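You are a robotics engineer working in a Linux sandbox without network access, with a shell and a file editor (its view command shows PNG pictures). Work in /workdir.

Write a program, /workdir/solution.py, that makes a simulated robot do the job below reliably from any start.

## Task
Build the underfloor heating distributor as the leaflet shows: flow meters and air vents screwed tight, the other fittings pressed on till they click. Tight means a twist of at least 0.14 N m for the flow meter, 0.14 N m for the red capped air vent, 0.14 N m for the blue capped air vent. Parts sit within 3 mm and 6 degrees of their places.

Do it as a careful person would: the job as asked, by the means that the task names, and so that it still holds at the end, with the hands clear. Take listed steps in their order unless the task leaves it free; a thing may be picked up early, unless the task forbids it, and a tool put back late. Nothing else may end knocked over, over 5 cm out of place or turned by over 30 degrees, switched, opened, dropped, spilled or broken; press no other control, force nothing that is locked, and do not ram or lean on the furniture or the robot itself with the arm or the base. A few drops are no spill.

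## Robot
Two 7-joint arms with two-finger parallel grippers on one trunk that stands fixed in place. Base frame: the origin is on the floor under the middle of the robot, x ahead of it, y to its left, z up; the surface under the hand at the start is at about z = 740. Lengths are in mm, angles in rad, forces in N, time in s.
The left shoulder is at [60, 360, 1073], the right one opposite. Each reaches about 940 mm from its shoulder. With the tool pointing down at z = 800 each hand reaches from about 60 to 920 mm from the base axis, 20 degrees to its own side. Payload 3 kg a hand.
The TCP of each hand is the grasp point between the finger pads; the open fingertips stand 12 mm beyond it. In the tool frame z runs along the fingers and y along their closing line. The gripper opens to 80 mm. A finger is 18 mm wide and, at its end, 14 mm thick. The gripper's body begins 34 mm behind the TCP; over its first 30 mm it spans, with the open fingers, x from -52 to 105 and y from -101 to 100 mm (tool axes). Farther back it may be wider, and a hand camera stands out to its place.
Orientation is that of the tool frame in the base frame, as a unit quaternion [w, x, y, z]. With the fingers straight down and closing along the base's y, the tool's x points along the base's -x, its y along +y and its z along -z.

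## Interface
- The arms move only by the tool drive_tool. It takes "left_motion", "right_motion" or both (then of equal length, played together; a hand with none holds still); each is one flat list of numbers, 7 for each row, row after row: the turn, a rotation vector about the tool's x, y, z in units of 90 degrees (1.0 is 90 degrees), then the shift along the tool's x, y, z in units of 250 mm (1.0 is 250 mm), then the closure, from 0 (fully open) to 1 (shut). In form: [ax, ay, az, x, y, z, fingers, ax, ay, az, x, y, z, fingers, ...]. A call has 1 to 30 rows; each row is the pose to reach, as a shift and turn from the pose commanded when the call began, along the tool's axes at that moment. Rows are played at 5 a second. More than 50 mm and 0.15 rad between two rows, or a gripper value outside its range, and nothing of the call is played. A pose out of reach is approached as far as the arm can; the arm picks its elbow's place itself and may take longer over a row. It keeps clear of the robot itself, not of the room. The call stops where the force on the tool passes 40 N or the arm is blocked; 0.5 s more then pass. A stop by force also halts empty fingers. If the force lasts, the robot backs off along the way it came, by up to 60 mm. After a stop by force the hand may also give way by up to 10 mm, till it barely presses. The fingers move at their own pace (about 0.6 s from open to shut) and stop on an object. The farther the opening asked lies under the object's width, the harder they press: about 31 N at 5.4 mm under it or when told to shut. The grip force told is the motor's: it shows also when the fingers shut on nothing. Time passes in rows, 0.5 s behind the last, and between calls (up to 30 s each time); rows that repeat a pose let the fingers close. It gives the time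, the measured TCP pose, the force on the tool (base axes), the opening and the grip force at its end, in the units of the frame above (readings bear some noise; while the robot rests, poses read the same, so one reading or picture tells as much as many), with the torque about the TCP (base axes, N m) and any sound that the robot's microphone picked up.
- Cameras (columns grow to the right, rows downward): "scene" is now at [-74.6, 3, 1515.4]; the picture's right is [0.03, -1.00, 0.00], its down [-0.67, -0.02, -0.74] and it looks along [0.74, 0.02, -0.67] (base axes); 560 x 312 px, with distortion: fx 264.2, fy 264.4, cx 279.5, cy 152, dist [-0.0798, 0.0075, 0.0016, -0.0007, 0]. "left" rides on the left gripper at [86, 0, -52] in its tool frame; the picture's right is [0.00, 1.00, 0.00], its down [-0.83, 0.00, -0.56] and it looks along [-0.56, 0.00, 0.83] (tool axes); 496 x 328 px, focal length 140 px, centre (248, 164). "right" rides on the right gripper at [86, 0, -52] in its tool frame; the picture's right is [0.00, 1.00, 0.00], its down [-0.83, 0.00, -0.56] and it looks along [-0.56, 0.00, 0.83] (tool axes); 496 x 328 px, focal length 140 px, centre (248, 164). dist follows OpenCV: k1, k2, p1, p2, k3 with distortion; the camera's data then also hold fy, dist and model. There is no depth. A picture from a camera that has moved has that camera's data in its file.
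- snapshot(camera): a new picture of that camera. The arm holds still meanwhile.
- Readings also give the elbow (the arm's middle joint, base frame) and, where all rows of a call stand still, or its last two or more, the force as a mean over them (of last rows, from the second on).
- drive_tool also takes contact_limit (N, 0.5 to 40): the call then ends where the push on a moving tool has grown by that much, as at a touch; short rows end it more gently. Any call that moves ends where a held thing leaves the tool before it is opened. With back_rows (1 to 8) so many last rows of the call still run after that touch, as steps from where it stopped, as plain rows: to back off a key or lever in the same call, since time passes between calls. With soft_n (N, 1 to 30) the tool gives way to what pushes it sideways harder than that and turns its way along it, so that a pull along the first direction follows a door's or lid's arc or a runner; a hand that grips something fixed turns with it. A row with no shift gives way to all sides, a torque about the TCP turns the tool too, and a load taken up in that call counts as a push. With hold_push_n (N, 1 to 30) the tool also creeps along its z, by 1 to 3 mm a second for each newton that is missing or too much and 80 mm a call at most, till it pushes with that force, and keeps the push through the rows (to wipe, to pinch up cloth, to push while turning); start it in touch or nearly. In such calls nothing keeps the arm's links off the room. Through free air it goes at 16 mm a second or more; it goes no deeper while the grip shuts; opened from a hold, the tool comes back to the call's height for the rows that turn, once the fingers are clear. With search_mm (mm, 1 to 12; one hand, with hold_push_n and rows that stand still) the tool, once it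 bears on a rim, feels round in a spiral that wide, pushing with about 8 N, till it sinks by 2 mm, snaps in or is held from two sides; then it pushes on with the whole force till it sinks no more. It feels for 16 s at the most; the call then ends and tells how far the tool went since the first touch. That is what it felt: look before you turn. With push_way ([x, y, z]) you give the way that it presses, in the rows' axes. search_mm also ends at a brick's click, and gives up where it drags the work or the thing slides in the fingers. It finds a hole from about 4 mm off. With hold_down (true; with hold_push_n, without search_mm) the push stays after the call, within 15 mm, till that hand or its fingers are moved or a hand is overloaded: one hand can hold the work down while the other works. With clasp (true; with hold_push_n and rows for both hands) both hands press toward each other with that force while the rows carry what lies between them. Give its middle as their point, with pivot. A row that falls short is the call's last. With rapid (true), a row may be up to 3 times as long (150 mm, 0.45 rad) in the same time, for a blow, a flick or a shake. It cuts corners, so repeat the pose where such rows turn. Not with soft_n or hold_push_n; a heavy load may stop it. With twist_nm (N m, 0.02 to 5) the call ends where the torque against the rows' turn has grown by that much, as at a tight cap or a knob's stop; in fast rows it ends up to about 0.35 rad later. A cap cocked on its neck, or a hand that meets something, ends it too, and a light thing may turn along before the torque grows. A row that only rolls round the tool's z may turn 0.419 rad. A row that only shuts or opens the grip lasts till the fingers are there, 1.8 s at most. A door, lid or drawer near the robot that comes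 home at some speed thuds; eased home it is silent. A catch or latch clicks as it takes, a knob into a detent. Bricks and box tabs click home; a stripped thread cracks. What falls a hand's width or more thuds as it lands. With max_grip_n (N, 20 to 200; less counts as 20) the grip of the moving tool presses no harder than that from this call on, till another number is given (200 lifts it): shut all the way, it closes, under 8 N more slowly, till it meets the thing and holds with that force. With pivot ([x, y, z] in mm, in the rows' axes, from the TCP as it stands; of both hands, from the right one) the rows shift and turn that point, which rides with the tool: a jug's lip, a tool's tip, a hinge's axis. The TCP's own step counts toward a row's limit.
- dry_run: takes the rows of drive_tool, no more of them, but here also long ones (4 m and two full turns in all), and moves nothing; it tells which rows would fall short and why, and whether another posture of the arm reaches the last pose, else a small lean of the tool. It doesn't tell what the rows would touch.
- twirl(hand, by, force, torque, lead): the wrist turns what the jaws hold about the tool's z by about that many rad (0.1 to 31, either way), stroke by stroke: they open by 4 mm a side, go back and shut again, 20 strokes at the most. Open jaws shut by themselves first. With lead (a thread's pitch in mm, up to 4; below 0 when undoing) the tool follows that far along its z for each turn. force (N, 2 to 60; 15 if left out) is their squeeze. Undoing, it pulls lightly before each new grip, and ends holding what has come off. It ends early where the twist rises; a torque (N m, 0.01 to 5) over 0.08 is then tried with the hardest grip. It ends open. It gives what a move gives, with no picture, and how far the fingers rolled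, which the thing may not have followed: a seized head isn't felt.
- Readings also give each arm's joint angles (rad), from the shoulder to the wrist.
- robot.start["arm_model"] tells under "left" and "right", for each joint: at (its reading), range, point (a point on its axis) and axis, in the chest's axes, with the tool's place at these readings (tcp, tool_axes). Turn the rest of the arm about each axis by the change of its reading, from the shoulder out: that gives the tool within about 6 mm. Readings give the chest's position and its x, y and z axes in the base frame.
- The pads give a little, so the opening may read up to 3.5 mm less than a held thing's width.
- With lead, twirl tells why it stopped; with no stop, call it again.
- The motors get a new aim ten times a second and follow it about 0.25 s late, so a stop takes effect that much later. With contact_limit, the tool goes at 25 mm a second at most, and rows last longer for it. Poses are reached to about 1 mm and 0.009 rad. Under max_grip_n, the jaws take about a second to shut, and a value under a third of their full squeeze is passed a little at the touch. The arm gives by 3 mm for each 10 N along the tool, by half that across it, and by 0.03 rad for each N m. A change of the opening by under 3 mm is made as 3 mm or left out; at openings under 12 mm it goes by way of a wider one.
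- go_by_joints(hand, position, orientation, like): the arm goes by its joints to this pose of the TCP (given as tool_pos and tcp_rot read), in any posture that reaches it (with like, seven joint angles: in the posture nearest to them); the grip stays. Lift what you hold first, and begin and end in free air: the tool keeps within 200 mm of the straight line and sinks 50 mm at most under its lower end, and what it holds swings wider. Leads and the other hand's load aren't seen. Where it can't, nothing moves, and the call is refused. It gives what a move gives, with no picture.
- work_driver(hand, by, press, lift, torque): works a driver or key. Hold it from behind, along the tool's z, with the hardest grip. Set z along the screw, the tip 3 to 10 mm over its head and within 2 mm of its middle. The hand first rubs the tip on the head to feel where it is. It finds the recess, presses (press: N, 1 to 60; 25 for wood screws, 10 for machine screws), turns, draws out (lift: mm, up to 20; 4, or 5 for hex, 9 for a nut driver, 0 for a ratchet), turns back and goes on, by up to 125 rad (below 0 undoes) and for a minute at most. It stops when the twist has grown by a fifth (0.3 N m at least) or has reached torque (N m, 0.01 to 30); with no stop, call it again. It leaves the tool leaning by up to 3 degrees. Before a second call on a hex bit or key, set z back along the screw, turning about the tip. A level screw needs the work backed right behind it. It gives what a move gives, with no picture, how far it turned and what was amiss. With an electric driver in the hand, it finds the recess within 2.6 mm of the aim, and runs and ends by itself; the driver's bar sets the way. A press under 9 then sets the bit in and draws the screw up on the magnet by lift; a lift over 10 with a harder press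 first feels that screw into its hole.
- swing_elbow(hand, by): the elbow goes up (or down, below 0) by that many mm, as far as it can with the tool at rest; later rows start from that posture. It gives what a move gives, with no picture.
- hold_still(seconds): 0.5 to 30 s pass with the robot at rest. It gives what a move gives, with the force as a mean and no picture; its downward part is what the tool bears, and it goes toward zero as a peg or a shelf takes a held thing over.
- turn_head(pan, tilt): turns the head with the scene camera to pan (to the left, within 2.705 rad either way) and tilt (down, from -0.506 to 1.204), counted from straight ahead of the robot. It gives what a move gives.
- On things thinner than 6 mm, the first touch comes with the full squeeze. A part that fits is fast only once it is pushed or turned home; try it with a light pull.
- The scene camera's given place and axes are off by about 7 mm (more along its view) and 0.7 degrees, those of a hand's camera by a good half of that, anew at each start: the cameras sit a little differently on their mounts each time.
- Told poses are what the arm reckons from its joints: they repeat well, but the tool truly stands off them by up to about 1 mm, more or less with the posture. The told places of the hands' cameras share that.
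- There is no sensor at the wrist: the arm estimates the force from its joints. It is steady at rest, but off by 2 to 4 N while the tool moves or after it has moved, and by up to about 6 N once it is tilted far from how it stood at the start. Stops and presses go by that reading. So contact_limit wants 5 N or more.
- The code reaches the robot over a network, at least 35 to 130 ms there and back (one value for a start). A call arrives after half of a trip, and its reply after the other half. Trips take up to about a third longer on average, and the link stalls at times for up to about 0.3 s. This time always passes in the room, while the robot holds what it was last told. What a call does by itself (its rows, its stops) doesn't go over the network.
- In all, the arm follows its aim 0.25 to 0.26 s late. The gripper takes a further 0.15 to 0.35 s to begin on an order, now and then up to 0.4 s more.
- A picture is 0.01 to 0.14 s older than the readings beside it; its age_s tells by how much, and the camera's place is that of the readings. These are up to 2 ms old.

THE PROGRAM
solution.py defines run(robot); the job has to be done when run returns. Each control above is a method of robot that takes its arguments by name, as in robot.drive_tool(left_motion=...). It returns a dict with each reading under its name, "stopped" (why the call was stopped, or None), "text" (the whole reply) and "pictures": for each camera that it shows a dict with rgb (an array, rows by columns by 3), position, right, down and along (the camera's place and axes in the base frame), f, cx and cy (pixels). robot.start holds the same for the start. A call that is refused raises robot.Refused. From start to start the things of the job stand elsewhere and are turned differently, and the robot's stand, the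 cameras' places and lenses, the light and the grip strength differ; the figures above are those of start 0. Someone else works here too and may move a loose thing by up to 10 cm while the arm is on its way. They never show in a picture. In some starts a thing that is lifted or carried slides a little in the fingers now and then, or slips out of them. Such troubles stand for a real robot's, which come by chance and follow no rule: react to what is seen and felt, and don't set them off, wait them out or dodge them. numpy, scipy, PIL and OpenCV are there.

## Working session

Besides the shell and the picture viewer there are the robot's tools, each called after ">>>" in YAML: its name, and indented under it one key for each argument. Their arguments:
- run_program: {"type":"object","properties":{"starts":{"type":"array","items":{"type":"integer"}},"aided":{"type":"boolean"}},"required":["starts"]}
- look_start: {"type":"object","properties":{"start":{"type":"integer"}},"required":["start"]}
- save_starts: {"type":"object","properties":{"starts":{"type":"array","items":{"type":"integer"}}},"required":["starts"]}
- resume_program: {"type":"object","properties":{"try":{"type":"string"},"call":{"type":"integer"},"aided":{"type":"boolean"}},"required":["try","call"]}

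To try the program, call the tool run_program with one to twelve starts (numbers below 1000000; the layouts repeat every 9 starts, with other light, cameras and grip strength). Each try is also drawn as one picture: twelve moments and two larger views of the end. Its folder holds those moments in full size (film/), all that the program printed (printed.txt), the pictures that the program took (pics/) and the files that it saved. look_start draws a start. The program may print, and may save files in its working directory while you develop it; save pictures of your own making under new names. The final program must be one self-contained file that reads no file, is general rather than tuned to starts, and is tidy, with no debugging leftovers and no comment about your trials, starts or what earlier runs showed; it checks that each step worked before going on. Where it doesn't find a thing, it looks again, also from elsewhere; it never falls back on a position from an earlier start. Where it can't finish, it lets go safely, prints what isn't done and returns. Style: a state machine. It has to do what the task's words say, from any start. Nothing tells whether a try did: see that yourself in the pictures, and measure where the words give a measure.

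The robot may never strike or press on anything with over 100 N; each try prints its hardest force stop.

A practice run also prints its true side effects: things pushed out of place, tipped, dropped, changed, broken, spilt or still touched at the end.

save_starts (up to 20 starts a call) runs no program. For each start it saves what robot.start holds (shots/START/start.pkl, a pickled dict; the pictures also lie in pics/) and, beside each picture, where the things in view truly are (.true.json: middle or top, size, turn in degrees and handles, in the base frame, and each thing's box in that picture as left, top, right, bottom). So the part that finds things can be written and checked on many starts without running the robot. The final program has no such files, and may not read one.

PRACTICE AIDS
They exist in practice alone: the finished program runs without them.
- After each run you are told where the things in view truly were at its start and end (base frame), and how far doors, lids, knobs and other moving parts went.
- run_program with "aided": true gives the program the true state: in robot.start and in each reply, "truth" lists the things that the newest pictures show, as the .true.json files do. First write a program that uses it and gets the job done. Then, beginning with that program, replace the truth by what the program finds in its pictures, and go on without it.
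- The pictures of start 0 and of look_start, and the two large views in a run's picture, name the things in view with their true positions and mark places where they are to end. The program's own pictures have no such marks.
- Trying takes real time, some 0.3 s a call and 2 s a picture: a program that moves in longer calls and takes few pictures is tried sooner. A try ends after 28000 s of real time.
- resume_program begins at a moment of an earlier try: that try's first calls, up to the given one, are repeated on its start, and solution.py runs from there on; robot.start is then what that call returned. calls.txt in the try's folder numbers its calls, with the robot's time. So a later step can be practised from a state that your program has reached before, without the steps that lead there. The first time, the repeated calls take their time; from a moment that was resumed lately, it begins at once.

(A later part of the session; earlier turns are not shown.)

>>> run_program:
  starts: [0,1,2,3,4]
  aided: true

```text
start 0: the program ran to its end; ended at 596 s after 291 calls; force stops 0; side effects: none; picture: runs/026_start0/film.png
truly, at the start (base frame, mm): red banded manifold bar middle [930.0, 258.0, 778.0], turned -90.0 degrees; blue banded manifold bar middle [930.0, -267.0, 778.0], turned -90.0 degrees; bar clamp middle [566.0, 288.0, 747.0], turned -123.0 degrees; bar clamp middle [606.0, 342.0, 747.0], turned -94.0 degrees; bar clamp middle [598.0, -376.0, 747.0], turned -52.0 degrees; bar clamp middle [744.0, -388.0, 747.0], turned -95.0 degrees; flow meter middle [729.0, 214.0, 769.0], turned -76.0 degrees; flow meter middle [835.0, 234.0, 769.0], turned -120.0 degrees; flow meter middle [856.0, 337.0, 769.0], turned -126.0 degrees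; valve actuator middle [847.0, -238.0, 765.0], turned -81.0 degrees; valve actuator middle [746.0, -205.0, 765.0], turned -112.0 degrees; valve actuator middle [857.0, -348.0, 765.0], turned -60.0 degrees; red capped air vent middle [764.0, 160.0, 764.0], turned -65.0 degrees; blue capped air vent middle [833.0, -167.0, 764.0], turned -117.0 degrees; red dial thermometer middle [730.0, 291.0, 751.0], turned -97.0 degrees; blue dial thermometer middle [734.0, -290.0, 751.0], turned -63.0 degrees
truly, at the end (base frame, mm): red banded manifold bar middle [794.0, 271.0, 761.0], turned -104.0 degrees; blue banded manifold bar middle [710.0, -1.0, 792.0], turned -90.0 degrees; bar clamp middle [710.0, 63.0, 821.0], turned -91.0 degrees; bar clamp middle [610.0, 222.0, 747.0], turned 37.0 degrees; bar clamp middle [710.0, -113.0, 820.0], turned -90.0 degrees; bar clamp middle [609.0, 70.0, 747.0], turned 150.0 degrees; flow meter middle [723.0, 215.0, 762.0], turned -104.0 degrees; flow meter middle [740.0, 261.0, 762.0], turned -104.0 degrees; flow meter middle [889.0, 326.0, 752.0], turned -122.0 degrees; valve actuator middle [583.0, -176.0, 765.0], turned -86.0 degrees; valve actuator middle [746.0, -205.0, 765.0], turned -112.0 degrees; valve actuator middle [857.0, -348.0, 765.0], turned -60.0 degrees; red capped air vent middle [583.0, 125.0, 764.0], turned -62.0 degrees; blue capped air vent middle [583.0, -86.0, 764.0], turned -124.0 degrees; red dial thermometer middle [730.0, 291.0, 751.0], turned -97.0 degrees; blue dial thermometer middle [734.0, -290.0, 751.0], turned -63.0 degrees
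SCREW: there is no room to turn the flow meter
Giving up: the flow meter is nowhere to be seen.
Not fitted: flow meter, flow meter, actuator, actuator, actuator, blue vent, red vent, red thermometer, blue thermometer, red wheel, blue wheel.
robot 596 s, real 473 s, 291 calls, 89 pictures

start 1: the program ran to its end; ended at 2189 s after 1240 calls; force stops 0; side effects: none; picture: runs/026_start1/film.png
truly, at the start (base frame, mm): red banded manifold bar middle [930.0, 258.0, 778.0], turned -90.0 degrees; blue banded manifold bar middle [930.0, -267.0, 778.0], turned -90.0 degrees; bar clamp middle [681.0, 322.0, 747.0], turned -118.0 degrees; bar clamp middle [687.0, 383.0, 747.0], turned -119.0 degrees; bar clamp middle [598.0, -257.0, 747.0], turned -86.0 degrees; bar clamp middle [596.0, -377.0, 747.0], turned -115.0 degrees; flow meter middle [724.0, 259.0, 769.0], turned -112.0 degrees; flow meter middle [860.0, 299.0, 769.0], turned -88.0 degrees; flow meter middle [841.0, 362.0, 769.0], turned -109.0 degrees; valve actuator middle [754.0, -202.0, 765.0], turned -108.0 degrees; valve actuator middle [839.0, -314.0, 765.0], turned -112.0 degrees; valve actuator middle [843.0, -381.0, 765.0], turned -66.0 degrees; red capped air vent middle [841.0, 179.0, 764.0], turned -54.0 degrees; blue capped air vent middle [676.0, -242.0, 764.0], turned -112.0 degrees; red dial thermometer middle [759.0, 330.0, 751.0], turned -90.0 degrees; blue dial thermometer middle [664.0, -300.0, 751.0], turned -83.0 degrees
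truly, at the end (base frame, mm): red banded manifold bar middle [806.0, -3.0, 820.0], turned -90.0 degrees; blue banded manifold bar middle [710.0, -3.0, 792.0], turned -90.0 degrees; bar clamp middle [806.0, 63.0, 848.0], turned -90.0 degrees; bar clamp middle [710.0, 63.0, 820.0], turned -90.0 degrees; bar clamp middle [710.0, -113.0, 820.0], turned -90.0 degrees; bar clamp middle [806.0, -113.0, 848.0], turned -90.0 degrees; flow meter middle [806.0, -74.0, 870.0], turned -114.0 degrees; flow meter middle [806.0, -26.0, 870.0], turned -85.0 degrees; flow meter middle [806.0, 22.0, 870.0], turned -101.0 degrees; valve actuator middle [710.0, -74.0, 838.0], turned -129.0 degrees; valve actuator middle [710.0, -26.0, 838.0], turned -110.0 degrees; valve actuator middle [710.0, 22.0, 838.0], turned -82.0 degrees; red capped air vent middle [805.0, -156.0, 865.0], turned -108.0 degrees; blue capped air vent middle [709.0, -156.0, 837.0], turned -100.0 degrees; red dial thermometer middle [808.0, 99.0, 853.0], turned -128.0 degrees; blue dial thermometer middle [711.0, 100.0, 823.0], turned -63.0 degrees
INSERT: the red wheel does not go into its place
INSERT: the red wheel does not go into its place
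INSERT: the red wheel does not go into its place
INSERT: the red wheel does not go into its place
INSERT: the red wheel does not go into its place
INSERT: the red wheel does not go into its place
INSERT: the red wheel does not go into its place
PICK: the red wheel has been moved
INSERT: the red wheel does not go into its place
INSERT: the red wheel does not go into its place
RECOVER: the red wheel slipped out of the fingers
INSERT: the red wheel does not go into its place
INSERT: the red wheel does not go into its place
INSERT: the red wheel does not go into its place
Giving up: too many tries have failed.
Not fitted: red wheel, blue wheel.
robot 2189 s, real 2005 s, 1240 calls, 340 pictures

start 2: the program ran to its end; ended at 940 s after 433 calls; force stops 0; side effects: none; picture: runs/026_start2/film.png
truly, at the start (base frame, mm): red banded manifold bar middle [930.0, 258.0, 778.0], turned -90.0 degrees; blue banded manifold bar middle [930.0, -267.0, 778.0], turned -90.0 degrees; bar clamp middle [560.0, 254.0, 747.0], turned -105.0 degrees; bar clamp middle [564.0, 328.0, 747.0], turned -60.0 degrees; bar clamp middle [689.0, -292.0, 747.0], turned -74.0 degrees; bar clamp middle [631.0, -473.0, 747.0], turned -113.0 degrees; flow meter middle [835.0, 139.0, 769.0], turned -78.0 degrees; flow meter middle [849.0, 243.0, 769.0], turned -121.0 degrees; flow meter middle [848.0, 378.0, 769.0], turned -58.0 degrees; valve actuator middle [828.0, -186.0, 765.0], turned -123.0 degrees; valve actuator middle [738.0, -198.0, 765.0], turned -87.0 degrees; valve actuator middle [858.0, -429.0, 765.0], turned -69.0 degrees; red capped air vent middle [755.0, 197.0, 764.0], turned -126.0 degrees; blue capped air vent middle [650.0, -234.0, 764.0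], turned -88.0 degrees; red dial thermometer middle [801.0, 320.0, 751.0], turned -81.0 degrees; blue dial thermometer middle [795.0, -263.0, 751.0], turned -126.0 degrees
truly, at the end (base frame, mm): red banded manifold bar middle [806.0, -2.0, 820.0], turned -90.0 degrees; blue banded manifold bar middle [710.0, -2.0, 792.0], turned -90.0 degrees; bar clamp middle [806.0, 63.0, 848.0], turned -90.0 degrees; bar clamp middle [710.0, 63.0, 820.0], turned -90.0 degrees; bar clamp middle [710.0, -113.0, 820.0], turned -90.0 degrees; bar clamp middle [806.0, -113.0, 848.0], turned -90.0 degrees; flow meter middle [806.0, -74.0, 870.0], turned -79.0 degrees; flow meter middle [806.0, -26.0, 870.0], turned -121.0 degrees; flow meter middle [806.0, 22.0, 870.0], turned -56.0 degrees; valve actuator middle [710.0, -26.0, 838.0], turned -117.0 degrees; valve actuator middle [781.0, -205.0, 759.0], turned 101.0 degrees; valve actuator middle [710.0, -74.0, 838.0], turned -39.0 degrees; red capped air vent middle [755.0, 197.0, 764.0], turned -126.0 degrees; blue capped air vent middle [584.0, -265.0, 764.0], turned -85.0 degrees; red dial thermometer middle [801.0, 320.0, 751.0], turned -81.0 degrees; blue dial thermometer middle [584.0, -175.0, 751.0], turned -117.0 degrees
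CARRY: the actuator slipped out of the fingers
Giving up: no way to take the actuator to its place.
Not fitted: actuator, blue vent, red vent, red thermometer, blue thermometer, red wheel, blue wheel.
robot 940 s, real 720 s, 433 calls, 107 pictures

start 3: the program ran to its end; ended at 1615 s after 840 calls; force stops 1, the hardest at 44 N; side effects: none; picture: runs/026_start3/film.png
truly, at the start (base frame, mm): red banded manifold bar middle [930.0, 359.0, 778.0], turned -90.0 degrees; blue banded manifold bar middle [930.0, -166.0, 778.0], turned -90.0 degrees; bar clamp middle [603.0, 346.0, 747.0], turned -96.0 degrees; bar clamp middle [619.0, 510.0, 747.0], turned -128.0 degrees; bar clamp middle [670.0, -271.0, 747.0], turned -117.0 degrees; bar clamp middle [586.0, -233.0, 747.0], turned -111.0 degrees; flow meter middle [779.0, 284.0, 769.0], turned -128.0 degrees; flow meter middle [859.0, 424.0, 769.0], turned -93.0 degrees; flow meter middle [857.0, 494.0, 769.0], turned -92.0 degrees; valve actuator middle [824.0, -140.0, 765.0], turned -105.0 degrees; valve actuator middle [764.0, -112.0, 765.0], turned -85.0 degrees; valve actuator middle [833.0, -206.0, 765.0], turned -116.0 degrees; red capped air vent middle [822.0, 215.0, 764.0], turned -112.0 degrees; blue capped air vent middle [692.0, -182.0, 764.0], turned -65.0 degrees; red dial thermometer middle [700.0, 393.0, 751.0], turned -84.0 degrees; blue dial thermometer middle [758.0, -223.0, 751.0], turned -122.0 degrees
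truly, at the end (base frame, mm): red banded manifold bar middle [806.0, 98.0, 820.0], turned -90.0 degrees; blue banded manifold bar middle [710.0, 98.0, 792.0], turned -90.0 degrees; bar clamp middle [710.0, 163.0, 820.0], turned -90.0 degrees; bar clamp middle [806.0, 163.0, 848.0], turned -90.0 degrees; bar clamp middle [806.0, -13.0, 848.0], turned 90.0 degrees; bar clamp middle [710.0, -13.0, 820.0], turned -89.0 degrees; flow meter middle [806.0, 74.0, 870.0], turned -134.0 degrees; flow meter middle [806.0, 26.0, 870.0], turned -90.0 degrees; flow meter middle [806.0, 122.0, 870.0], turned -125.0 degrees; valve actuator middle [710.0, 74.0, 838.0], turned -111.0 degrees; valve actuator middle [710.0, 122.0, 838.0], turned -119.0 degrees; valve actuator middle [710.0, 26.0, 838.0], turned -123.0 degrees; red capped air vent middle [805.0, -56.0, 865.0], turned -92.0 degrees; blue capped air vent middle [710.0, -56.0, 837.0], turned -48.0 degrees; red dial thermometer middle [807.0, 200.0, 851.0], turned -118.0 degrees; blue dial thermometer middle [710.0, 200.0, 823.0], turned -108.0 degrees
INSERT: the blue vent does not go into its place
INSERT: the blue vent does not go into its place
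INSERT: the red wheel does not go into its place
INSERT: the red wheel does not go into its place
The distributor is built.
robot 1615 s, real 1420 s, 840 calls, 194 pictures

start 4: the program ran to its end; ended at 1449 s after 729 calls; force stops 0; side effects: none; picture: runs/026_start4/film.png
truly, at the start (base frame, mm): red banded manifold bar middle [930.0, 258.0, 778.0], turned -90.0 degrees; blue banded manifold bar middle [930.0, -267.0, 778.0], turned -90.0 degrees; bar clamp middle [693.0, 241.0, 747.0], turned -122.0 degrees; bar clamp middle [655.0, 434.0, 747.0], turned -52.0 degrees; bar clamp middle [579.0, -348.0, 747.0], turned -97.0 degrees; bar clamp middle [748.0, -493.0, 747.0], turned -92.0 degrees; flow meter middle [774.0, 130.0, 769.0], turned -94.0 degrees; flow meter middle [799.0, 226.0, 769.0], turned -103.0 degrees; flow meter middle [836.0, 350.0, 769.0], turned -71.0 degrees; valve actuator middle [775.0, -258.0, 765.0], turned -103.0 degrees; valve actuator middle [839.0, -257.0, 765.0], turned -92.0 degrees; valve actuator middle [860.0, -363.0, 765.0], turned -75.0 degrees; red capped air vent middle [718.0, 168.0, 764.0], turned -60.0 degrees; blue capped air vent middle [753.0, -177.0, 764.0], turned -114.0 degrees; red dial thermometer middle [705.0, 305.0, 751.0], turned -86.0 degrees; blue dial thermometer middle [698.0, -322.0, 751.0], turned -120.0 degrees
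truly, at the end (base frame, mm): red banded manifold bar middle [806.0, -2.0, 820.0], turned -90.0 degrees; blue banded manifold bar middle [710.0, -2.0, 792.0], turned -90.0 degrees; bar clamp middle [809.0, 43.0, 850.0], turned 179.0 degrees; bar clamp middle [710.0, 63.0, 820.0], turned -90.0 degrees; bar clamp middle [806.0, -113.0, 849.0], turned -89.0 degrees; bar clamp middle [710.0, -113.0, 820.0], turned -90.0 degrees; flow meter middle [806.0, -26.0, 870.0], turned -72.0 degrees; flow meter middle [806.0, -74.0, 870.0], turned -70.0 degrees; flow meter middle [806.0, 22.0, 870.0], turned -76.0 degrees; valve actuator middle [710.0, -73.0, 838.0], turned -106.0 degrees; valve actuator middle [710.0, -25.0, 838.0], turned -97.0 degrees; valve actuator middle [710.0, 23.0, 838.0], turned -156.0 degrees; red capped air vent middle [805.0, -156.0, 865.0], turned -114.0 degrees; blue capped air vent middle [709.0, -155.0, 837.0], turned -121.0 degrees; red dial thermometer middle [806.0, 100.0, 851.0], turned -108.0 degrees; blue dial thermometer middle [711.0, 101.0, 823.0], turned -106.0 degrees
CARRY: the actuator slipped out of the fingers
CHECK: the red wheel does not sit in its place
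INSERT: the red wheel does not go into its place
Giving up: the red wheel is nowhere to be seen.
Not fitted: red wheel, blue wheel.
robot 1449 s, real 1220 s, 729 calls, 169 pictures
```

```bash
cd /workdir
grep -n "MOVE left red bar" runs/026_start0/log.txt; awk '/MOVE left red bar/{f=1} f{print; n++} n>62{exit}' runs/026_start0/log.txt | cut -c1-230
```

```text
171:  206.2 c108 PLAN     MOVE left red bar [930.5 235.6 765.9] tilt 0.0 yaw 0.0 pick [925.9 261.9 784.8][ 79.3 -19.3 -29.8] place [805.9   1.8 827.1][ 90. -22.   0.] slot score -11.9
  206.2 c108 PLAN     MOVE left red bar [930.5 235.6 765.9] tilt 0.0 yaw 0.0 pick [925.9 261.9 784.8][ 79.3 -19.3 -29.8] place [805.9   1.8 827.1][ 90. -22.   0.] slot score -11.9
  206.2 c108 PLAN     -> AIM cpu 0.6
  211.4 c109 AIM         drive l 19  [760.9   2.5 852.2] [ 89.8 -22.2  -0. ] o 60.2 F [1.0, 0.8, 1.8] Tz -0.13 
  211.4 c110 AIM         look 39 red banded man [930.0, 258.0] z748.0 tilt 0 yaw -90.0
  213.0 c111 AIM         drive l 5  [805.7   2.  845.2] [ 90.2 -21.7  -0.1] o 60.2 F [0.5, 1.6, 1.5] Tz -0.05 
  213.0 c112 AIM         look 40 red banded man [930.0, 258.0] z748.0 tilt 0 yaw -90.0
  213.0 c112 AIM            fit board [757.4 -24.7 740.5] tilt 0.0 yaw 0.0 moved [-0.5 -0.1  0.7] n 512 share 0.65 2
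  213.0 c112 AIM      -> PICK cpu 0.2
  216.4 c113 PICK        drive l 12  [893.4 272.6 844.8] [ 85.1  -8.8 -28.5] o 63.2 F [0.3, 1.6, 1.8] Tz -0.01 
  216.4 c114 PICK        look 41 red banded man [930.0, 258.0] z748.0 tilt 0 yaw -90.0
  216.4 c114 PICK           fit red bar [929.2 235.6 765.9] tilt 0.0 yaw -0.1 moved [-1.2  0.   0. ] n 390 share 0.74 1
  220.4 c115 PICK        drive l 8 {'contact_limit': 8.0} [924.9 261.1 785.1] [ 85.2  -8.8 -28.3] o 63.2 F [0.5, 1.0, 2.9] Tz 0.06 
  220.4 c116 PICK        look 42 red banded man [930.0, 258.0] z748.0 tilt 0 yaw -90.0
  220.4 c116 PICK           fit red bar [929.2 235.5 765.9] tilt 0.0 yaw 0.0 moved [-0.1 -0.1  0. ] n 251 share 0.82 1
  222.6 c117 PICK        drive l 2 {'max_grip_n': 200} [925.2 260.8 786.3] [ 85.2  -8.8 -28.3] o 42.9 F [-2.3, 0.5, 4.6] Tz 0.17 
  224.8 c118 PICK        drive l 6  [924.5 261.6 786.7] [ 79.2 -19.2 -29.7] o 32.0 F [-0.2, -0.7, 6.7] Tz 0.05 
  225.6 c119 PICK        drive l 1  [922.1 261.8 786.5] [ 79.2 -19.4 -29.6] o 32.0 F [2.2, 1.1, 1.2] Tz -0.08 
  225.6 c119 PICK     hold [17.2 -0.  27.7] planned [17.4  4.9 27.3]
  225.6 c119 PICK     -> CARRY cpu 0.1
  229.3 c120 CARRY       drive l 16  [806.3   1.9 887. ] [ 90.3 -22.1  -0.2] o 32.0 F [0.9, -0.1, -5.0] Tz -0.27 
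  229.3 c121 CARRY       look 43 red banded man [806.0, -1.0] z854.0 tilt 0 yaw -90.0
  229.3 c121 CARRY          fit red bar [806.3 -24.1 872. ] tilt 0.4 yaw -0.1 moved [-0.3  0.3  4.2] n 147 share 0.77 1
  229.3 c121 CARRY          fit red bar [806.3 -24.1 872. ] tilt 0.4 yaw -0.2 moved [-0.2 -2.3 -2.3] n 147 share 0.78 1
  229.3 c121 CARRY          fit red bar [806.3 -26.  869.2] tilt 4.1 yaw -0.1 moved [-0.3  1.   7.9] n 166 share 0.46 1
  229.3 c121 CARRY          fit red bar [806.5 -31.9 853.7] tilt 5.2 yaw 0.2 moved [-0.1 -2.2 -1.1] n 215 share 0.08 1
  229.3 c121 CARRY          fit red bar [806.4 -32.9 869.6] tilt 0.8 yaw 0.0 moved [-0.2 -0.1 -1.6] n 178 share 0.04 1
  229.3 c121 CARRY          fit red bar [806.3 -23.3 871.3] tilt 0.7 yaw -0.4 moved [-0.2 -7.1  6.9] n 148 share 0.68 1
  229.3 c121 CARRY          fit red bar [806.3 -24.1 872. ] tilt 0.3 yaw -0.2 moved [-0.  0.  0.] n 148 share 0.78 1
  229.3 c121 CARRY    -> INSERT cpu 0.4
  236.5 c122 INSERT      drive l 26 {'contact_limit': 8.0} [805.6   1.  823.1] [ 90.2 -22.1  -0.1] o 32.0 F [5.9, 0.2, -3.8] Tz -0.33 ['stopped in row 26 (left hand): the force on the tool changed by as much as was asked']
  236.5 c122 INSERT   rise -0.5 off [ 0.2 -0.3] tries 14
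  236.5 c122 INSERT   -> RELEASE cpu 0.0
  238.9 c123 RELEASE     drive l 2  [805.5   1.  823.2] [ 90.2 -22.1  -0.1] o 50.1 F [-0.5, 1.0, 1.9] Tz 0.12 
  240.5 c124 RELEASE     drive l 5  [805.6   0.5 872.1] [ 90.6 -22.1  -0.1] o 50.1 F [0.6, 0.3, 1.0] Tz -0.07 
  240.5 c124 RELEASE  -> CHECK cpu 0.1
  240.5 c125 CHECK       look 44 red banded man [806.0, -2.0] z790.0 tilt 0 yaw -90.0
  240.5 c125 CHECK          fit red bar [805.4 -24.9 807.9] tilt 0.0 yaw 0.0 moved [ 0.  -0.2 -0.6] n 251 share 0.77 1
  240.5 c125 CHECK    -> PLAN cpu 0.1
  245.4 c126 PLAN        drive l 19  [450.3 480.1 950.3] [-0.1 -0.2 -0.1] o 80.0 F [0.2, 0.2, 1.8] Tz 0.1 
  245.4 c127 PLAN        dry_run every row is in reach
  245.4 c127 PLAN     MOVE right clamp [ 744.7 -386.7  739.9] tilt 0.0 yaw -5.5 pick [ 744.4 -386.6  758.4][-5.5  5.   0. ] place [ 805.6 -112.5  858.4][0. 5. 0.] slot score 6.3
  245.4 c127 PLAN     -> AIM cpu 0.3
  249.7 c128 AIM         drive r 18  [ 805.4 -156.8  877.7] [-0.1  5.  -0.1] o 60.1 F [0.3, 1.2, -1.1] Tz -0.1 
  249.7 c129 AIM         look 45 bar clamp [744.0, -388.0] z740.0 tilt 0 yaw -95.0
  251.3 c130 AIM         drive r 5  [ 805.1 -113.4  879. ] [ 0.3  5.  -0. ] o 60.1 F [-0.1, -0.9, -0.1] Tz 0.0 
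  251.3 c131 AIM         look 46 bar clamp [744.0, -388.0] z740.0 tilt 0 yaw -95.0
  251.3 c131 AIM            fit board [758.1 -24.7 739.9] tilt 0.0 yaw 0.0 moved [ 0.2 -0.2  0. ] n 116 share 0.84 2
  251.3 c131 AIM      -> PICK cpu 0.1
  254.5 c132 PICK        drive r 12  [ 744.1 -386.   824.8] [-5.4  5.   0.1] o 34.1 F [0.7, 0.6, -0.4] Tz -0.03 
  254.5 c133 PICK        look 47 bar clamp [744.0, -388.0] z740.0 tilt 0 yaw -95.0
  254.5 c133 PICK           fit clamp [ 744.6 -387.1  739.9] tilt 0.0 yaw -5.4 moved [-0.2 -0.4  0. ] n 62 share 0.94 1
  258.5 c134 PICK        drive r 8 {'contact_limit': 8.0} [ 744.  -386.9  758. ] [-5.7  5.   0.1] o 34.1 F [-0.2, -0.4, 0.2] Tz 0.04 
  258.5 c135 PICK        look 48 bar clamp [744.0, -388.0] z740.0 tilt 0 yaw -95.0
  258.5 c135 PICK           fit clamp [ 744.8 -387.   739.9] tilt 0.0 yaw -5.4 moved [0.2 0.  0. ] n 62 share 0.84 1
  258.5 c135 PICK           fit clamp [ 745.2 -387.1  739.4] tilt 0.0 yaw -5.4 moved [ 0.6 -0.1 -0.5] n 124 share 0.87 2
  259.9 c136 PICK        drive r 2 {'max_grip_n': 200} [ 744.  -386.9  758.1] [-5.7  5.   0.1] o 19.2 F [-0.2, -0.5, 0.3] Tz 0.08 
  259.9 c136 PICK     hold [ 0.5 -0.  18.8] planned [ 1.3 -0.  18.4]
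  259.9 c136 PICK     -> CARRY cpu 0.1
  263.5 c137 CARRY       drive r 15  [ 804.8 -112.   882.8] [-0.1  4.8 -0.1] o 19.2 F [-0.1, -0.1, -0.6] Tz -0.1 
  263.5 c137 CARRY    -> INSERT cpu 0.0
  267.2 c138 INSERT      drive r 14 {'contact_limit': 8.0} [ 805.8 -112.6  860.3] [ 0.3  5.2 -0. ] o 19.2 F [-1.5, 0.0, 0.1] Tz -0.03 ['stopped in row 14 (right hand): the force on the tool changed by as much as was asked']
  267.2 c138 INSERT   rise 1.7 off [0.8 0.1] tries 16
  267.2 c138 INSERT   -> PRESS cpu 0.0
```

View /workdir/runs/026_start3/film.png

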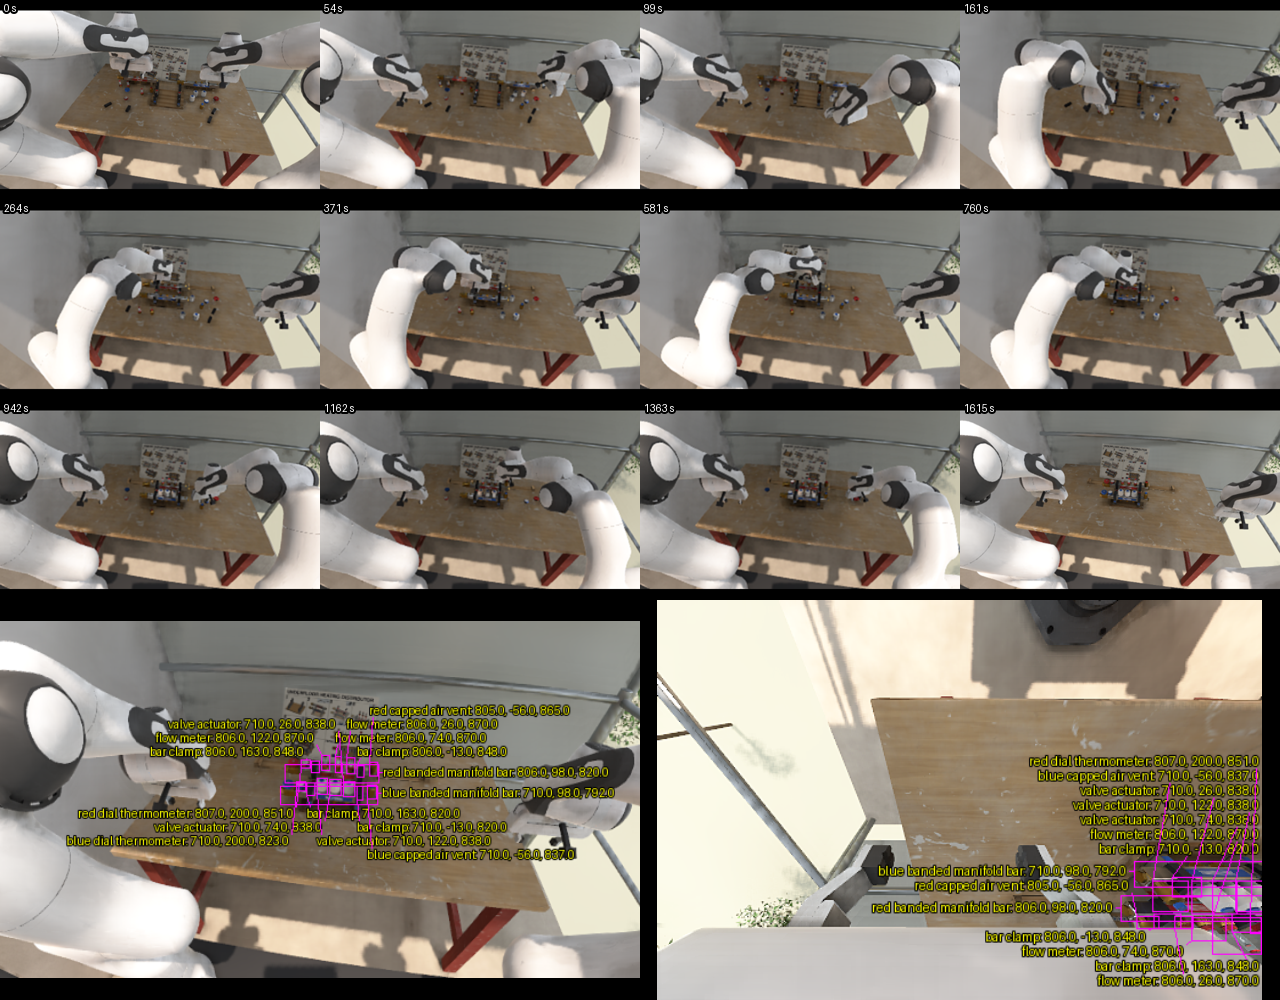

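```bash
cd /workdir; awk '/c138 INSERT   -> PRESS/{f=1} f{print}' runs/026_start0/log.txt | grep -v "AIM\|PICK  \|dry_run every\|-> " | head -120 | cut -c1-215
```

```text
  270.7 c139 PRESS       drive r 17 {'contact_limit': 28} [ 805.4 -112.4  859.1] [ 0.5  5.2 -0. ] o 19.2 F [-5.6, -0.6, 2.8] Tz 0.21 ['heard: snap', 'stopped in row 15 (right hand): the force on the tool changed by 
  270.7 c139 PRESS    rise 0.5
  272.3 c140 RELEASE     drive r 2  [ 805.3 -112.4  859. ] [ 0.5  5.2 -0. ] o 26.3 F [0.3, 0.5, -0.4] Tz 0.16 
  273.7 c141 RELEASE     drive r 4  [ 805.8 -113.3  882.6] [ 0.5  5.2 -0. ] o 26.3 F [-1.4, 0.5, -1.0] Tz -0.11 
  273.7 c142 CHECK       look 49 bar clamp [806.0, -113.0] z841.0 tilt 0 yaw -90.0
  273.7 c142 CHECK          fit clamp [ 806.2 -112.7  839.8] tilt 0.1 yaw 0.5 moved [ 0.   0.  -0.1] n 55 share 0.98 1
  277.8 c143 PLAN        drive r 16  [ 448.5 -478.4  950.9] [-0.2  0.  -0.3] o 80.0 F [-1.0, -0.8, -1.1] Tz -0.17 
  277.8 c144 PLAN     MOVE left clamp [605.1 343.1 739.9] tilt 0.0 yaw 176.4 pick [604.8 343.1 758.4][-3.6  5.   0. ] place [805.5  63.5 858.4][0. 5. 0.] slot score 5.0
  297.0 c154 CARRY       drive l 17  [804.4  63.3 883.9] [-0.2  4.9  0.1] o 19.2 F [0.8, 0.1, 1.0] Tz -0.02 
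  300.8 c155 INSERT      drive l 14 {'contact_limit': 8.0} [805.4  62.8 859.8] [ 0.2  4.7 -0.1] o 19.2 F [0.0, 0.3, 2.0] Tz 0.01 ['stopped in row 14 (left hand): the force on the tool changed by as much as was asked
  300.8 c155 INSERT   rise 1.1 off [ 0.5 -0.6] tries 16
  304.3 c156 PRESS       drive l 17 {'contact_limit': 28} [805.9  63.1 858.5] [ 0.2  5.  -0.2] o 19.2 F [2.8, -0.1, 3.3] Tz -0.02 ['heard: snap', 'stopped in row 15 (left hand): the force on the tool changed by as m
  304.3 c156 PRESS    rise -0.2
  305.7 c157 RELEASE     drive l 2  [804.1  63.2 857.6] [ 0.2  4.5 -0.2] o 26.3 F [-0.3, 0.0, 1.0] Tz -0.11 
  307.0 c158 RELEASE     drive l 4  [804.   63.2 884.1] [ 0.2  4.5 -0.2] o 26.3 F [-0.2, -0.6, 0.6] Tz 0.03 
  307.0 c159 CHECK       look 54 bar clamp [806.0, 63.0] z841.0 tilt 0 yaw -90.0
  307.0 c159 CHECK          fit clamp [805.5  63.4 840.1] tilt 0.4 yaw -179.8 moved [ 0.   0.  -0.4] n 55 share 1.00 1
  307.0 c160 PLAN     MOVE left clamp [566.2 288.7 739.9] tilt 0.0 yaw 146.2 pick [566.2 288.7 756.9][-33.8  -0.    0. ] place [709.8  63.4 828.9][ 0. -0.  0.] slot score 3.5
  322.8 c170 CARRY       drive l 14  [709.   62.8 854. ] [-0.3 -0.   0. ] o 19.2 F [0.0, -0.4, 1.1] Tz 0.01 
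  326.4 c171 INSERT      drive l 14 {'contact_limit': 8.0} [710.7  63.2 830.9] [ 0.1  0.3 -0. ] o 19.2 F [0.5, -1.1, 1.2] Tz 0.09 ['stopped in row 14 (left hand): the force on the tool changed by as much as was aske
  326.4 c171 INSERT   rise 1.3 off [ 1.2 -0.3] tries 16
  329.5 c172 PRESS       drive l 17 {'contact_limit': 28} [710.3  63.1 829.7] [ 0.1  0.3 -0. ] o 19.2 F [0.4, -0.8, 3.1] Tz 0.16 ['heard: snap', 'stopped in row 12 (left hand): the force on the tool changed by as mu
  329.5 c172 PRESS    rise 0.1
  330.8 c173 RELEASE     drive l 2  [710.   64.2 828.8] [ 0.1  0.3 -0. ] o 26.3 F [0.8, -0.1, 0.3] Tz -0.06 
  332.2 c174 RELEASE     drive l 4  [710.2  64.1 856.2] [ 0.2  0.3 -0. ] o 26.3 F [0.8, -0.5, 0.9] Tz -0.09 
  332.2 c175 CHECK       look 59 bar clamp [710.0, 63.0] z813.0 tilt 0 yaw -90.0
  332.2 c175 CHECK          fit clamp [709.6  63.5 812.3] tilt 0.1 yaw -179.9 moved [ 0.   0.  -0.1] n 55 share 0.95 1
  336.1 c176 PLAN        drive l 16  [448.5 479.3 951.1] [0.2 0.  0.2] o 80.0 F [-0.8, -1.3, 1.3] Tz 0.13 
  336.1 c177 PLAN     MOVE right clamp [ 598.3 -375.6  739.9] tilt 0.0 yaw 38.4 pick [ 598.3 -375.6  756.9][38.4 -0.   0. ] place [ 709.9 -112.6  828.9][ 0. -0.  0.] slot score 3.3
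  355.2 c187 CARRY       drive r 15  [ 709.2 -112.6  854.9] [0.1 0.2 0.2] o 19.2 F [-0.9, 0.3, -0.9] Tz -0.13 
  358.9 c188 INSERT      drive r 14 {'contact_limit': 8.0} [ 709.  -112.8  830.3] [ 0.1  0.2 -0.3] o 19.2 F [-0.9, -0.2, 1.6] Tz -0.16 ['stopped in row 14 (right hand): the force on the tool changed by as much as wa
  358.9 c188 INSERT   rise 1.2 off [0.5 0. ] tries 16
  362.1 c189 PRESS       drive r 17 {'contact_limit': 28} [ 708.5 -112.2  829.2] [ 0.1  0.3 -0.3] o 19.2 F [-0.8, -0.6, 2.5] Tz 0.07 ['heard: snap', 'stopped in row 13 (right hand): the force on the tool changed by 
  362.1 c189 PRESS    rise 0.1
  364.4 c190 RELEASE     drive r 2  [ 708.5 -112.2  829.2] [ 0.1  0.3 -0.3] o 26.3 F [-0.1, -0.2, -0.5] Tz 0.07 
  365.8 c191 RELEASE     drive r 4  [ 708.1 -113.6  855.1] [ 0.1  0.3 -0.3] o 26.3 F [-0.8, -0.5, -1.8] Tz -0.23 
  365.8 c192 CHECK       look 64 bar clamp [710.0, -113.0] z813.0 tilt 0 yaw -90.0
  365.8 c192 CHECK          fit clamp [ 710.1 -112.8  811.6] tilt 0.4 yaw 0.1 moved [ 0.   0.  -0.5] n 55 share 0.95 1
  365.8 c193 PLAN     MOVE right flow meter [583.2  35.5 739.9] tilt 0.0 yaw 119.9 pick [581.6  34.6 785.9][29.9 30.   0. ] place [804.4 -25.6 885.9][30. 30. -0.] slot score 6.3
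  381.0 c203 CARRY       drive r 13  [803.8 -26.2 912.1] [29.9 29.7  0.1] o 14.2 F [0.2, -1.1, -1.9] Tz 0.09 
  384.2 c204 INSERT      drive r 14 {'contact_limit': 8.0} [803.2 -25.6 891.6] [29.9 30.   0. ] o 14.2 F [1.3, -0.1, 0.9] Tz 0.07 ['stopped in row 12 (right hand): the force on the tool changed by as much as was ask
  384.2 c204 INSERT   rise 5.8 off [-0.2  0.7] tries 16
  386.5 c205 SCREW       drive r 9  [803.2 -22.6 891.2] [-30.1  30.   -0.1] o 14.2 F [2.6, -2.6, 2.2] Tz -0.1 
  391.2 c206 SCREW       drive r 19  [806.2 -26.6 889.7] [90.1 29.8  0.1] o 24.2 F [-1.0, -0.7, 0.5] Tz -0.18 
  392.7 c207 SCREW       drive r 3 {'max_grip_n': 200} [805.9 -28.1 892. ] [89.8 29.9  0.1] o 13.8 F [-1.8, 0.2, 0.3] Tz -0.07 
  396.9 c208 SCREW       drive r 18  [802.7 -22.1 891.4] [-30.3  30.3   0.3] o 13.8 F [-1.3, -2.2, 3.7] Tz -0.04 
  401.9 c209 SCREW       drive r 19  [806.1 -26.3 889.4] [89.9 30.3  0.4] o 23.8 F [-0.7, 0.0, 0.1] Tz -0.25 
  403.2 c210 SCREW       drive r 3 {'max_grip_n': 200} [805.9 -27.2 891.8] [89.8 29.7  0.3] o 14.0 F [-0.5, -0.1, -0.9] Tz -0.2 
  407.4 c211 SCREW       drive r 18  [803.8 -22.4 891.1] [-30.4  30.1   0.4] o 14.0 F [-0.3, -2.1, 1.8] Tz -0.06 
  412.2 c212 SCREW       drive r 19  [805.9 -26.8 890.7] [90.  30.   0.2] o 24.1 F [-1.7, -0.1, -0.5] Tz -0.14 
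  413.7 c213 SCREW       drive r 3 {'max_grip_n': 200} [806.3 -26.9 890.5] [89.8 30.5  0.2] o 14.0 F [-1.1, -0.8, -0.9] Tz -0.27 
  418.0 c214 SCREW       drive r 18  [803.3 -23.  890. ] [-30.4  31.    0.2] o 14.0 F [1.2, 1.6, -0.7] Tz -0.05 
  422.5 c215 SCREW       drive r 19  [806.5 -26.9 890.2] [90.3 30.   0.3] o 24.1 F [-1.5, -0.8, -0.6] Tz -0.19 
  423.9 c216 SCREW       drive r 3 {'max_grip_n': 200} [806.5 -27.8 890.5] [89.6 30.   0.3] o 14.0 F [-1.8, -0.9, -1.2] Tz -0.26 
  428.0 c217 SCREW       drive r 18  [802.3 -22.6 889.9] [-30.8  30.3   0.3] o 14.0 F [3.1, -1.3, 0.6] Tz 0.05 
  432.6 c218 SCREW       drive r 19  [805.7 -27.1 889.8] [90.  30.2  0.3] o 24.1 F [-1.8, -1.1, -0.5] Tz -0.19 
  434.2 c219 SCREW       drive r 3 {'max_grip_n': 200} [805.7 -27.1 889.8] [89.8 30.3 -0.3] o 14.0 F [-0.5, 0.4, -1.0] Tz -0.19 
  438.3 c220 SCREW       drive r 18  [803.9 -21.9 889. ] [-30.4  30.3  -0.6] o 14.0 F [-0.5, -2.3, -0.1] Tz -0.02 
  443.1 c221 SCREW       drive r 19  [806.7 -27.5 889.4] [90.2 29.7  0. ] o 24.1 F [-0.9, 0.7, -0.8] Tz -0.14 
  444.5 c222 SCREW       drive r 3 {'max_grip_n': 200} [805.6 -26.8 888.1] [90.1 30.2  0.2] o 14.0 F [-1.5, 0.0, -1.6] Tz -0.18 
  449.4 c223 SCREW       drive r 18  [803.7 -21.9 887.1] [-30.1  30.4   0.3] o 14.0 F [0.7, 1.9, -0.6] Tz 0.01 
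  454.9 c224 SCREW       drive r 19  [806.6 -27.7 887.9] [89.8 29.8 -0.1] o 24.1 F [-0.7, -1.0, -0.9] Tz -0.22 
  457.2 c225 SCREW       drive r 3 {'max_grip_n': 200} [806.  -27.1 886.4] [89.5 29.9  0.5] o 14.3 F [-1.1, -0.7, 0.1] Tz -0.11 
  461.4 c226 SCREW       drive r 18  [803.9 -22.5 885.3] [-30.4  30.2   0.8] o 14.3 F [1.1, 0.0, 0.6] Tz 0.12 
  466.9 c227 SCREW       drive r 19  [805.2 -26.8 886.1] [89.9 30.2  0. ] o 24.3 F [-1.8, -1.2, -0.2] Tz -0.03 
  468.4 c228 SCREW       drive r 3 {'max_grip_n': 200} [806.2 -26.5 885.9] [90.  30.2  0. ] o 14.0 F [-2.9, 0.0, -0.4] Tz 0.05 
  472.6 c229 SCREW       drive r 18  [804.3 -24.  885.1] [-30.4  30.2  -0.5] o 14.0 F [1.6, -1.4, 0.6] Tz -0.1 
  477.4 c230 SCREW       drive r 19  [805.8 -27.2 885.2] [90.7 30.4 -0.4] o 24.1 F [-0.7, -0.2, -0.2] Tz -0.19 
  478.9 c231 SCREW       drive r 3 {'max_grip_n': 200} [805.7 -26.7 885.3] [89.8 29.8  0. ] o 14.3 F [-1.8, -0.9, -1.1] Tz -0.15 
  481.9 c232 SCREW       drive r 18 {'twist_nm': 0.22} [803.8 -25.3 885.1] [21.3 30.1  0.1] o 14.2 F [-0.8, 0.5, -1.2] Tz -0.19 ['stopped in row 11 (right hand): the torque grew by the amount asked']
  485.0 c233 SCREW       drive r 11  [806.7 -27.  884.9] [90.4 30.2  0.4] o 24.2 F [0.1, 0.3, -0.6] Tz -0.05 
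  486.6 c234 SCREW       drive r 3 {'max_grip_n': 200} [805.6 -27.4 885. ] [89.6 29.7 -0.1] o 14.2 F [-1.2, -0.1, -1.2] Tz -0.2 
  488.1 c235 SCREW       drive r 18 {'twist_nm': 0.22} [804.6 -27.7 885.1] [72.9 30.1 -0.3] o 13.7 F [-0.4, -1.0, 0.1] Tz -0.19 ['stopped in row 3 (right hand): the torque grew by the amount asked']
  489.9 c236 SCREW       drive r 4  [805.5 -27.9 885. ] [90.2 29.9  0. ] o 23.7 F [-1.8, 0.3, -1.6] Tz -0.18 
  491.4 c237 SCREW       drive r 3 {'max_grip_n': 200} [806.7 -26.4 885.6] [90.1 29.9  0.1] o 14.0 F [-3.8, -0.1, -1.0] Tz -0.16 
  493.2 c238 SCREW       drive r 18 {'twist_nm': 0.22} [804.4 -26.7 885.4] [58.3 30.5  0.4] o 13.9 F [-1.5, 0.7, 0.0] Tz -0.23 ['stopped in row 6 (right hand): the torque grew by the amount asked']
  493.2 c238 SCREW    rise -0.4
  494.5 c239 RELEASE     drive r 2  [804.4 -26.7 885.3] [58.4 30.4  0.3] o 23.9 F [-0.4, -0.2, -0.7] Tz -0.16 
  496.1 c240 RELEASE     drive r 5  [804.3 -26.8 930.8] [58.4 30.4  0.3] o 23.9 F [-0.5, -1.4, -0.9] Tz -0.04 
  496.1 c241 CHECK       look 69 flow meter [806.0, -24.0] z840.0 tilt 0 yaw -125.0
  496.1 c241 CHECK          fit flow meter [806.1 -24.7 840.7] tilt 0.0 yaw 0.0 moved [0. 0. 1.] n 120 share 0.79 1
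  500.2 c242 PLAN        drive r 17  [ 450.8 -480.8  950.4] [0.3 0.2 0.1] o 80.0 F [0.9, 0.4, -0.8] Tz -0.03 
  500.2 c243 PLAN     MOVE left flow meter [728.  214.5 739.9] tilt 0.0 yaw 46.4 pick [726.7 215.7 785.9][-43.6  30.    0. ] place [804.4 -71.9 885.9][-30.  30.   0.] slot score 1.7
  520.0 c253 CARRY       drive l 19  [805.9 -70.9 918.7] [-30.  30.  -0.] o 14.3 F [0.6, 0.0, 0.5] Tz 0.14 
  523.5 c254 INSERT      drive l 15 {'contact_limit': 8.0} [804.6 -71.6 891.6] [-30.  30.  -0.] o 14.3 F [1.0, 1.1, 2.3] Tz 0.1 ['stopped in row 13 (left hand): the force on the tool changed by as much as was asked'
  523.5 c254 INSERT   rise 5.8 off [-0.4 -0.3] tries 16
  523.5 c254 SCREW    rise 5.8
  523.5 c254 SCREW    TROUBLE
  528.1 c255 RECOVER     drive l 20  [729.6 216.3 846. ] [-43.5  30.7   1.9] o 16.1 F [7.2, -1.4, 9.2] Tz 0.55 ['heard: pop, pop, pop']
  529.9 c256 RECOVER     drive l 11 {'contact_limit': 8.0} [729.7 216.7 841.5] [-43.2  30.    1.3] o 16.9 F [2.9, 1.6, 1.7] Tz 0.5 ['stopped in row 4 (left hand): the force on the tool changed by as much as was aske
  531.5 c257 RECOVER     drive l 2  [729.7 217.1 841.8] [-43.   29.9   1.3] o 28.3 F [0.4, -0.2, 1.7] Tz 0.01 
  532.9 c258 RECOVER     drive l 4  [728.4 214.9 841.2] [-43.4  30.2   0. ] o 28.3 F [0.5, -0.5, 1.6] Tz 0.01 
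  532.9 c259 RECOVER     look 74 flow meter [723.0, 215.0] z746.0 tilt 90 yaw -104.0 flow meter [740.0, 261.0] z744.0 tilt 90 yaw -104.0
  532.9 c259 RECOVER        fit flow meter [730.  215.5 739.9] tilt 0.0 yaw 47.4 moved [-1.3 -1.1  0. ] n 126 share 0.10 1
  532.9 c259 RECOVER        fit flow meter [855.6 341.6 739.9] tilt 0.0 yaw -177.6 moved [-0.7  3.   0. ] n 128 share 0.01 1
  535.1 c260 FIND        drive l 8  [710.4 327.2 909.7] [-54.9   4.9   0.1] o 80.0 F [1.1, 0.1, 1.2] Tz 0.0 
  535.1 c261 FIND        look 75 flow meter [723.0, 215.0] z746.0 tilt 90 yaw -104.0 flow meter [740.0, 261.0] z744.0 tilt 90 yaw -104.0
  538.0 c262 FIND        drive l 11  [661.3 215.8 909.9] [ 0.   5.2 -0.1] o 80.0 F [0.6, 0.5, 1.2] Tz 0.03 
  538.0 c263 FIND        look 76 flow meter [723.0, 215.0] z746.0 tilt 90 yaw -104.0 flow meter [740.0, 261.0] z744.0 tilt 90 yaw -104.0
  540.6 c264 FIND        drive l 10  [701.6 106.7 910. ] [44.8  0.1  0.3] o 80.0 F [0.6, -0.3, 1.7] Tz 0.06 
  540.6 c265 FIND        look 77 flow meter [723.0, 215.0] z746.0 tilt 90 yaw -104.0 flow meter [740.0, 261.0] z744.0 tilt 90 yaw -104.0
  540.6 c265 FIND           fit red vent [582.5 125.7 739.9] tilt 0.0 yaw 45.2 moved [0.2 0.3 0. ] n 154 share 0.84 2
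  540.6 c265 FIND           fit flow meter [939.2   9.1 739.9] tilt 0.0 yaw -127.6 moved [0.1 1.3 0. ] n 40 share 0.03 1
  540.6 c265 FIND           fit flow meter [808.3 404.7 783.8] tilt 138.0 yaw 91.0 moved [ 2.8 -0.5  3.7] n 103 share 0.29 2
  540.6 c265 FIND           fit flow meter [938.7   6.9 739.9] tilt 0.0 yaw -138.1 moved [0.  0.3 0. ] n 40 share 0.03 1
  540.6 c265 FIND           fit flow meter [803.  411.2 772.7] tilt 122.7 yaw -162.7 moved [ 0.5  0.3 -5.7] n 175 share 0.18 2
  544.5 c266 FIND        drive l 10  [558.9 260.1 899. ] [ 0.1  0.2 -0.5] o 80.0 F [0.0, -0.1, 0.9] Tz 0.09 
  544.5 c267 FIND        look 78 flow meter [723.0, 215.0] z746.0 tilt 90 yaw -104.0 flow meter [740.0, 261.0] z744.0 tilt 90 yaw -104.0
  547.1 c268 FIND        drive l 10  [760.9 129.7 928.6] [-0.1  9.5  0.2] o 80.0 F [1.1, 0.4, 1.6] Tz -0.01 
  547.1 c269 FIND        look 79 flow meter [723.0, 215.0] z746.0 tilt 90 yaw -104.0 flow meter [740.0, 261.0] z744.0 tilt 90 yaw -104.0
  549.9 c270 FIND        drive l 10  [759.3 399.8 919.5] [ 0.1 10.3 -0. ] o 80.0 F [1.8, -0.8, 2.1] Tz 0.03 
  549.9 c271 FIND        look 80 flow meter [723.0, 215.0] z746.0 tilt 90 yaw -104.0 flow meter [740.0, 261.0] z744.0 tilt 90 yaw -104.0
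  553.3 c272 FIND        drive l 14  [720.3 330.1 900.1] [70.  -0.1 -0.1] o 80.0 F [1.0, -0.7, 1.8] Tz -0.08 
  553.3 c273 FIND        look 81 flow meter [723.0, 215.0] z746.0 tilt 90 yaw -104.0 flow meter [740.0, 261.0] z744.0 tilt 90 yaw -104.0
  558.9 c274 FIND        drive l 25  [719.9 260.1 899.9] [-80.1  -0.    0. ] o 80.0 F [1.2, -0.1, 2.1] Tz -0.13 
  558.9 c275 FIND        look 82 flow meter [723.0, 215.0] z746.0 tilt 90 yaw -104.0 flow meter [740.0, 261.0] z744.0 tilt 90 yaw -104.0
  561.1 c276 FIND        drive l 8  [559.8 199.6 880.2] [-70.1 -19.8   0.1] o 80.0 F [1.0, -1.1, 1.2] Tz -0.07 
  561.1 c277 FIND        look 83 flow meter [723.0, 215.0] z746.0 tilt 90 yaw -104.0 flow meter [740.0, 261.0] z744.0 tilt 90 yaw -104.0
  561.1 c277 FIND           fit red thermometer [729.3 292.1 739.9] tilt 0.0 yaw -98.3 moved [ 0.3 -0.1  0. ] n 180 share 0.69 2
  561.1 c277 FIND           fit red vent [582.5 125.8 739.9] tilt 0.0 yaw 45.2 moved [-0.   0.1  0. ] n 154 share 0.82 3
```

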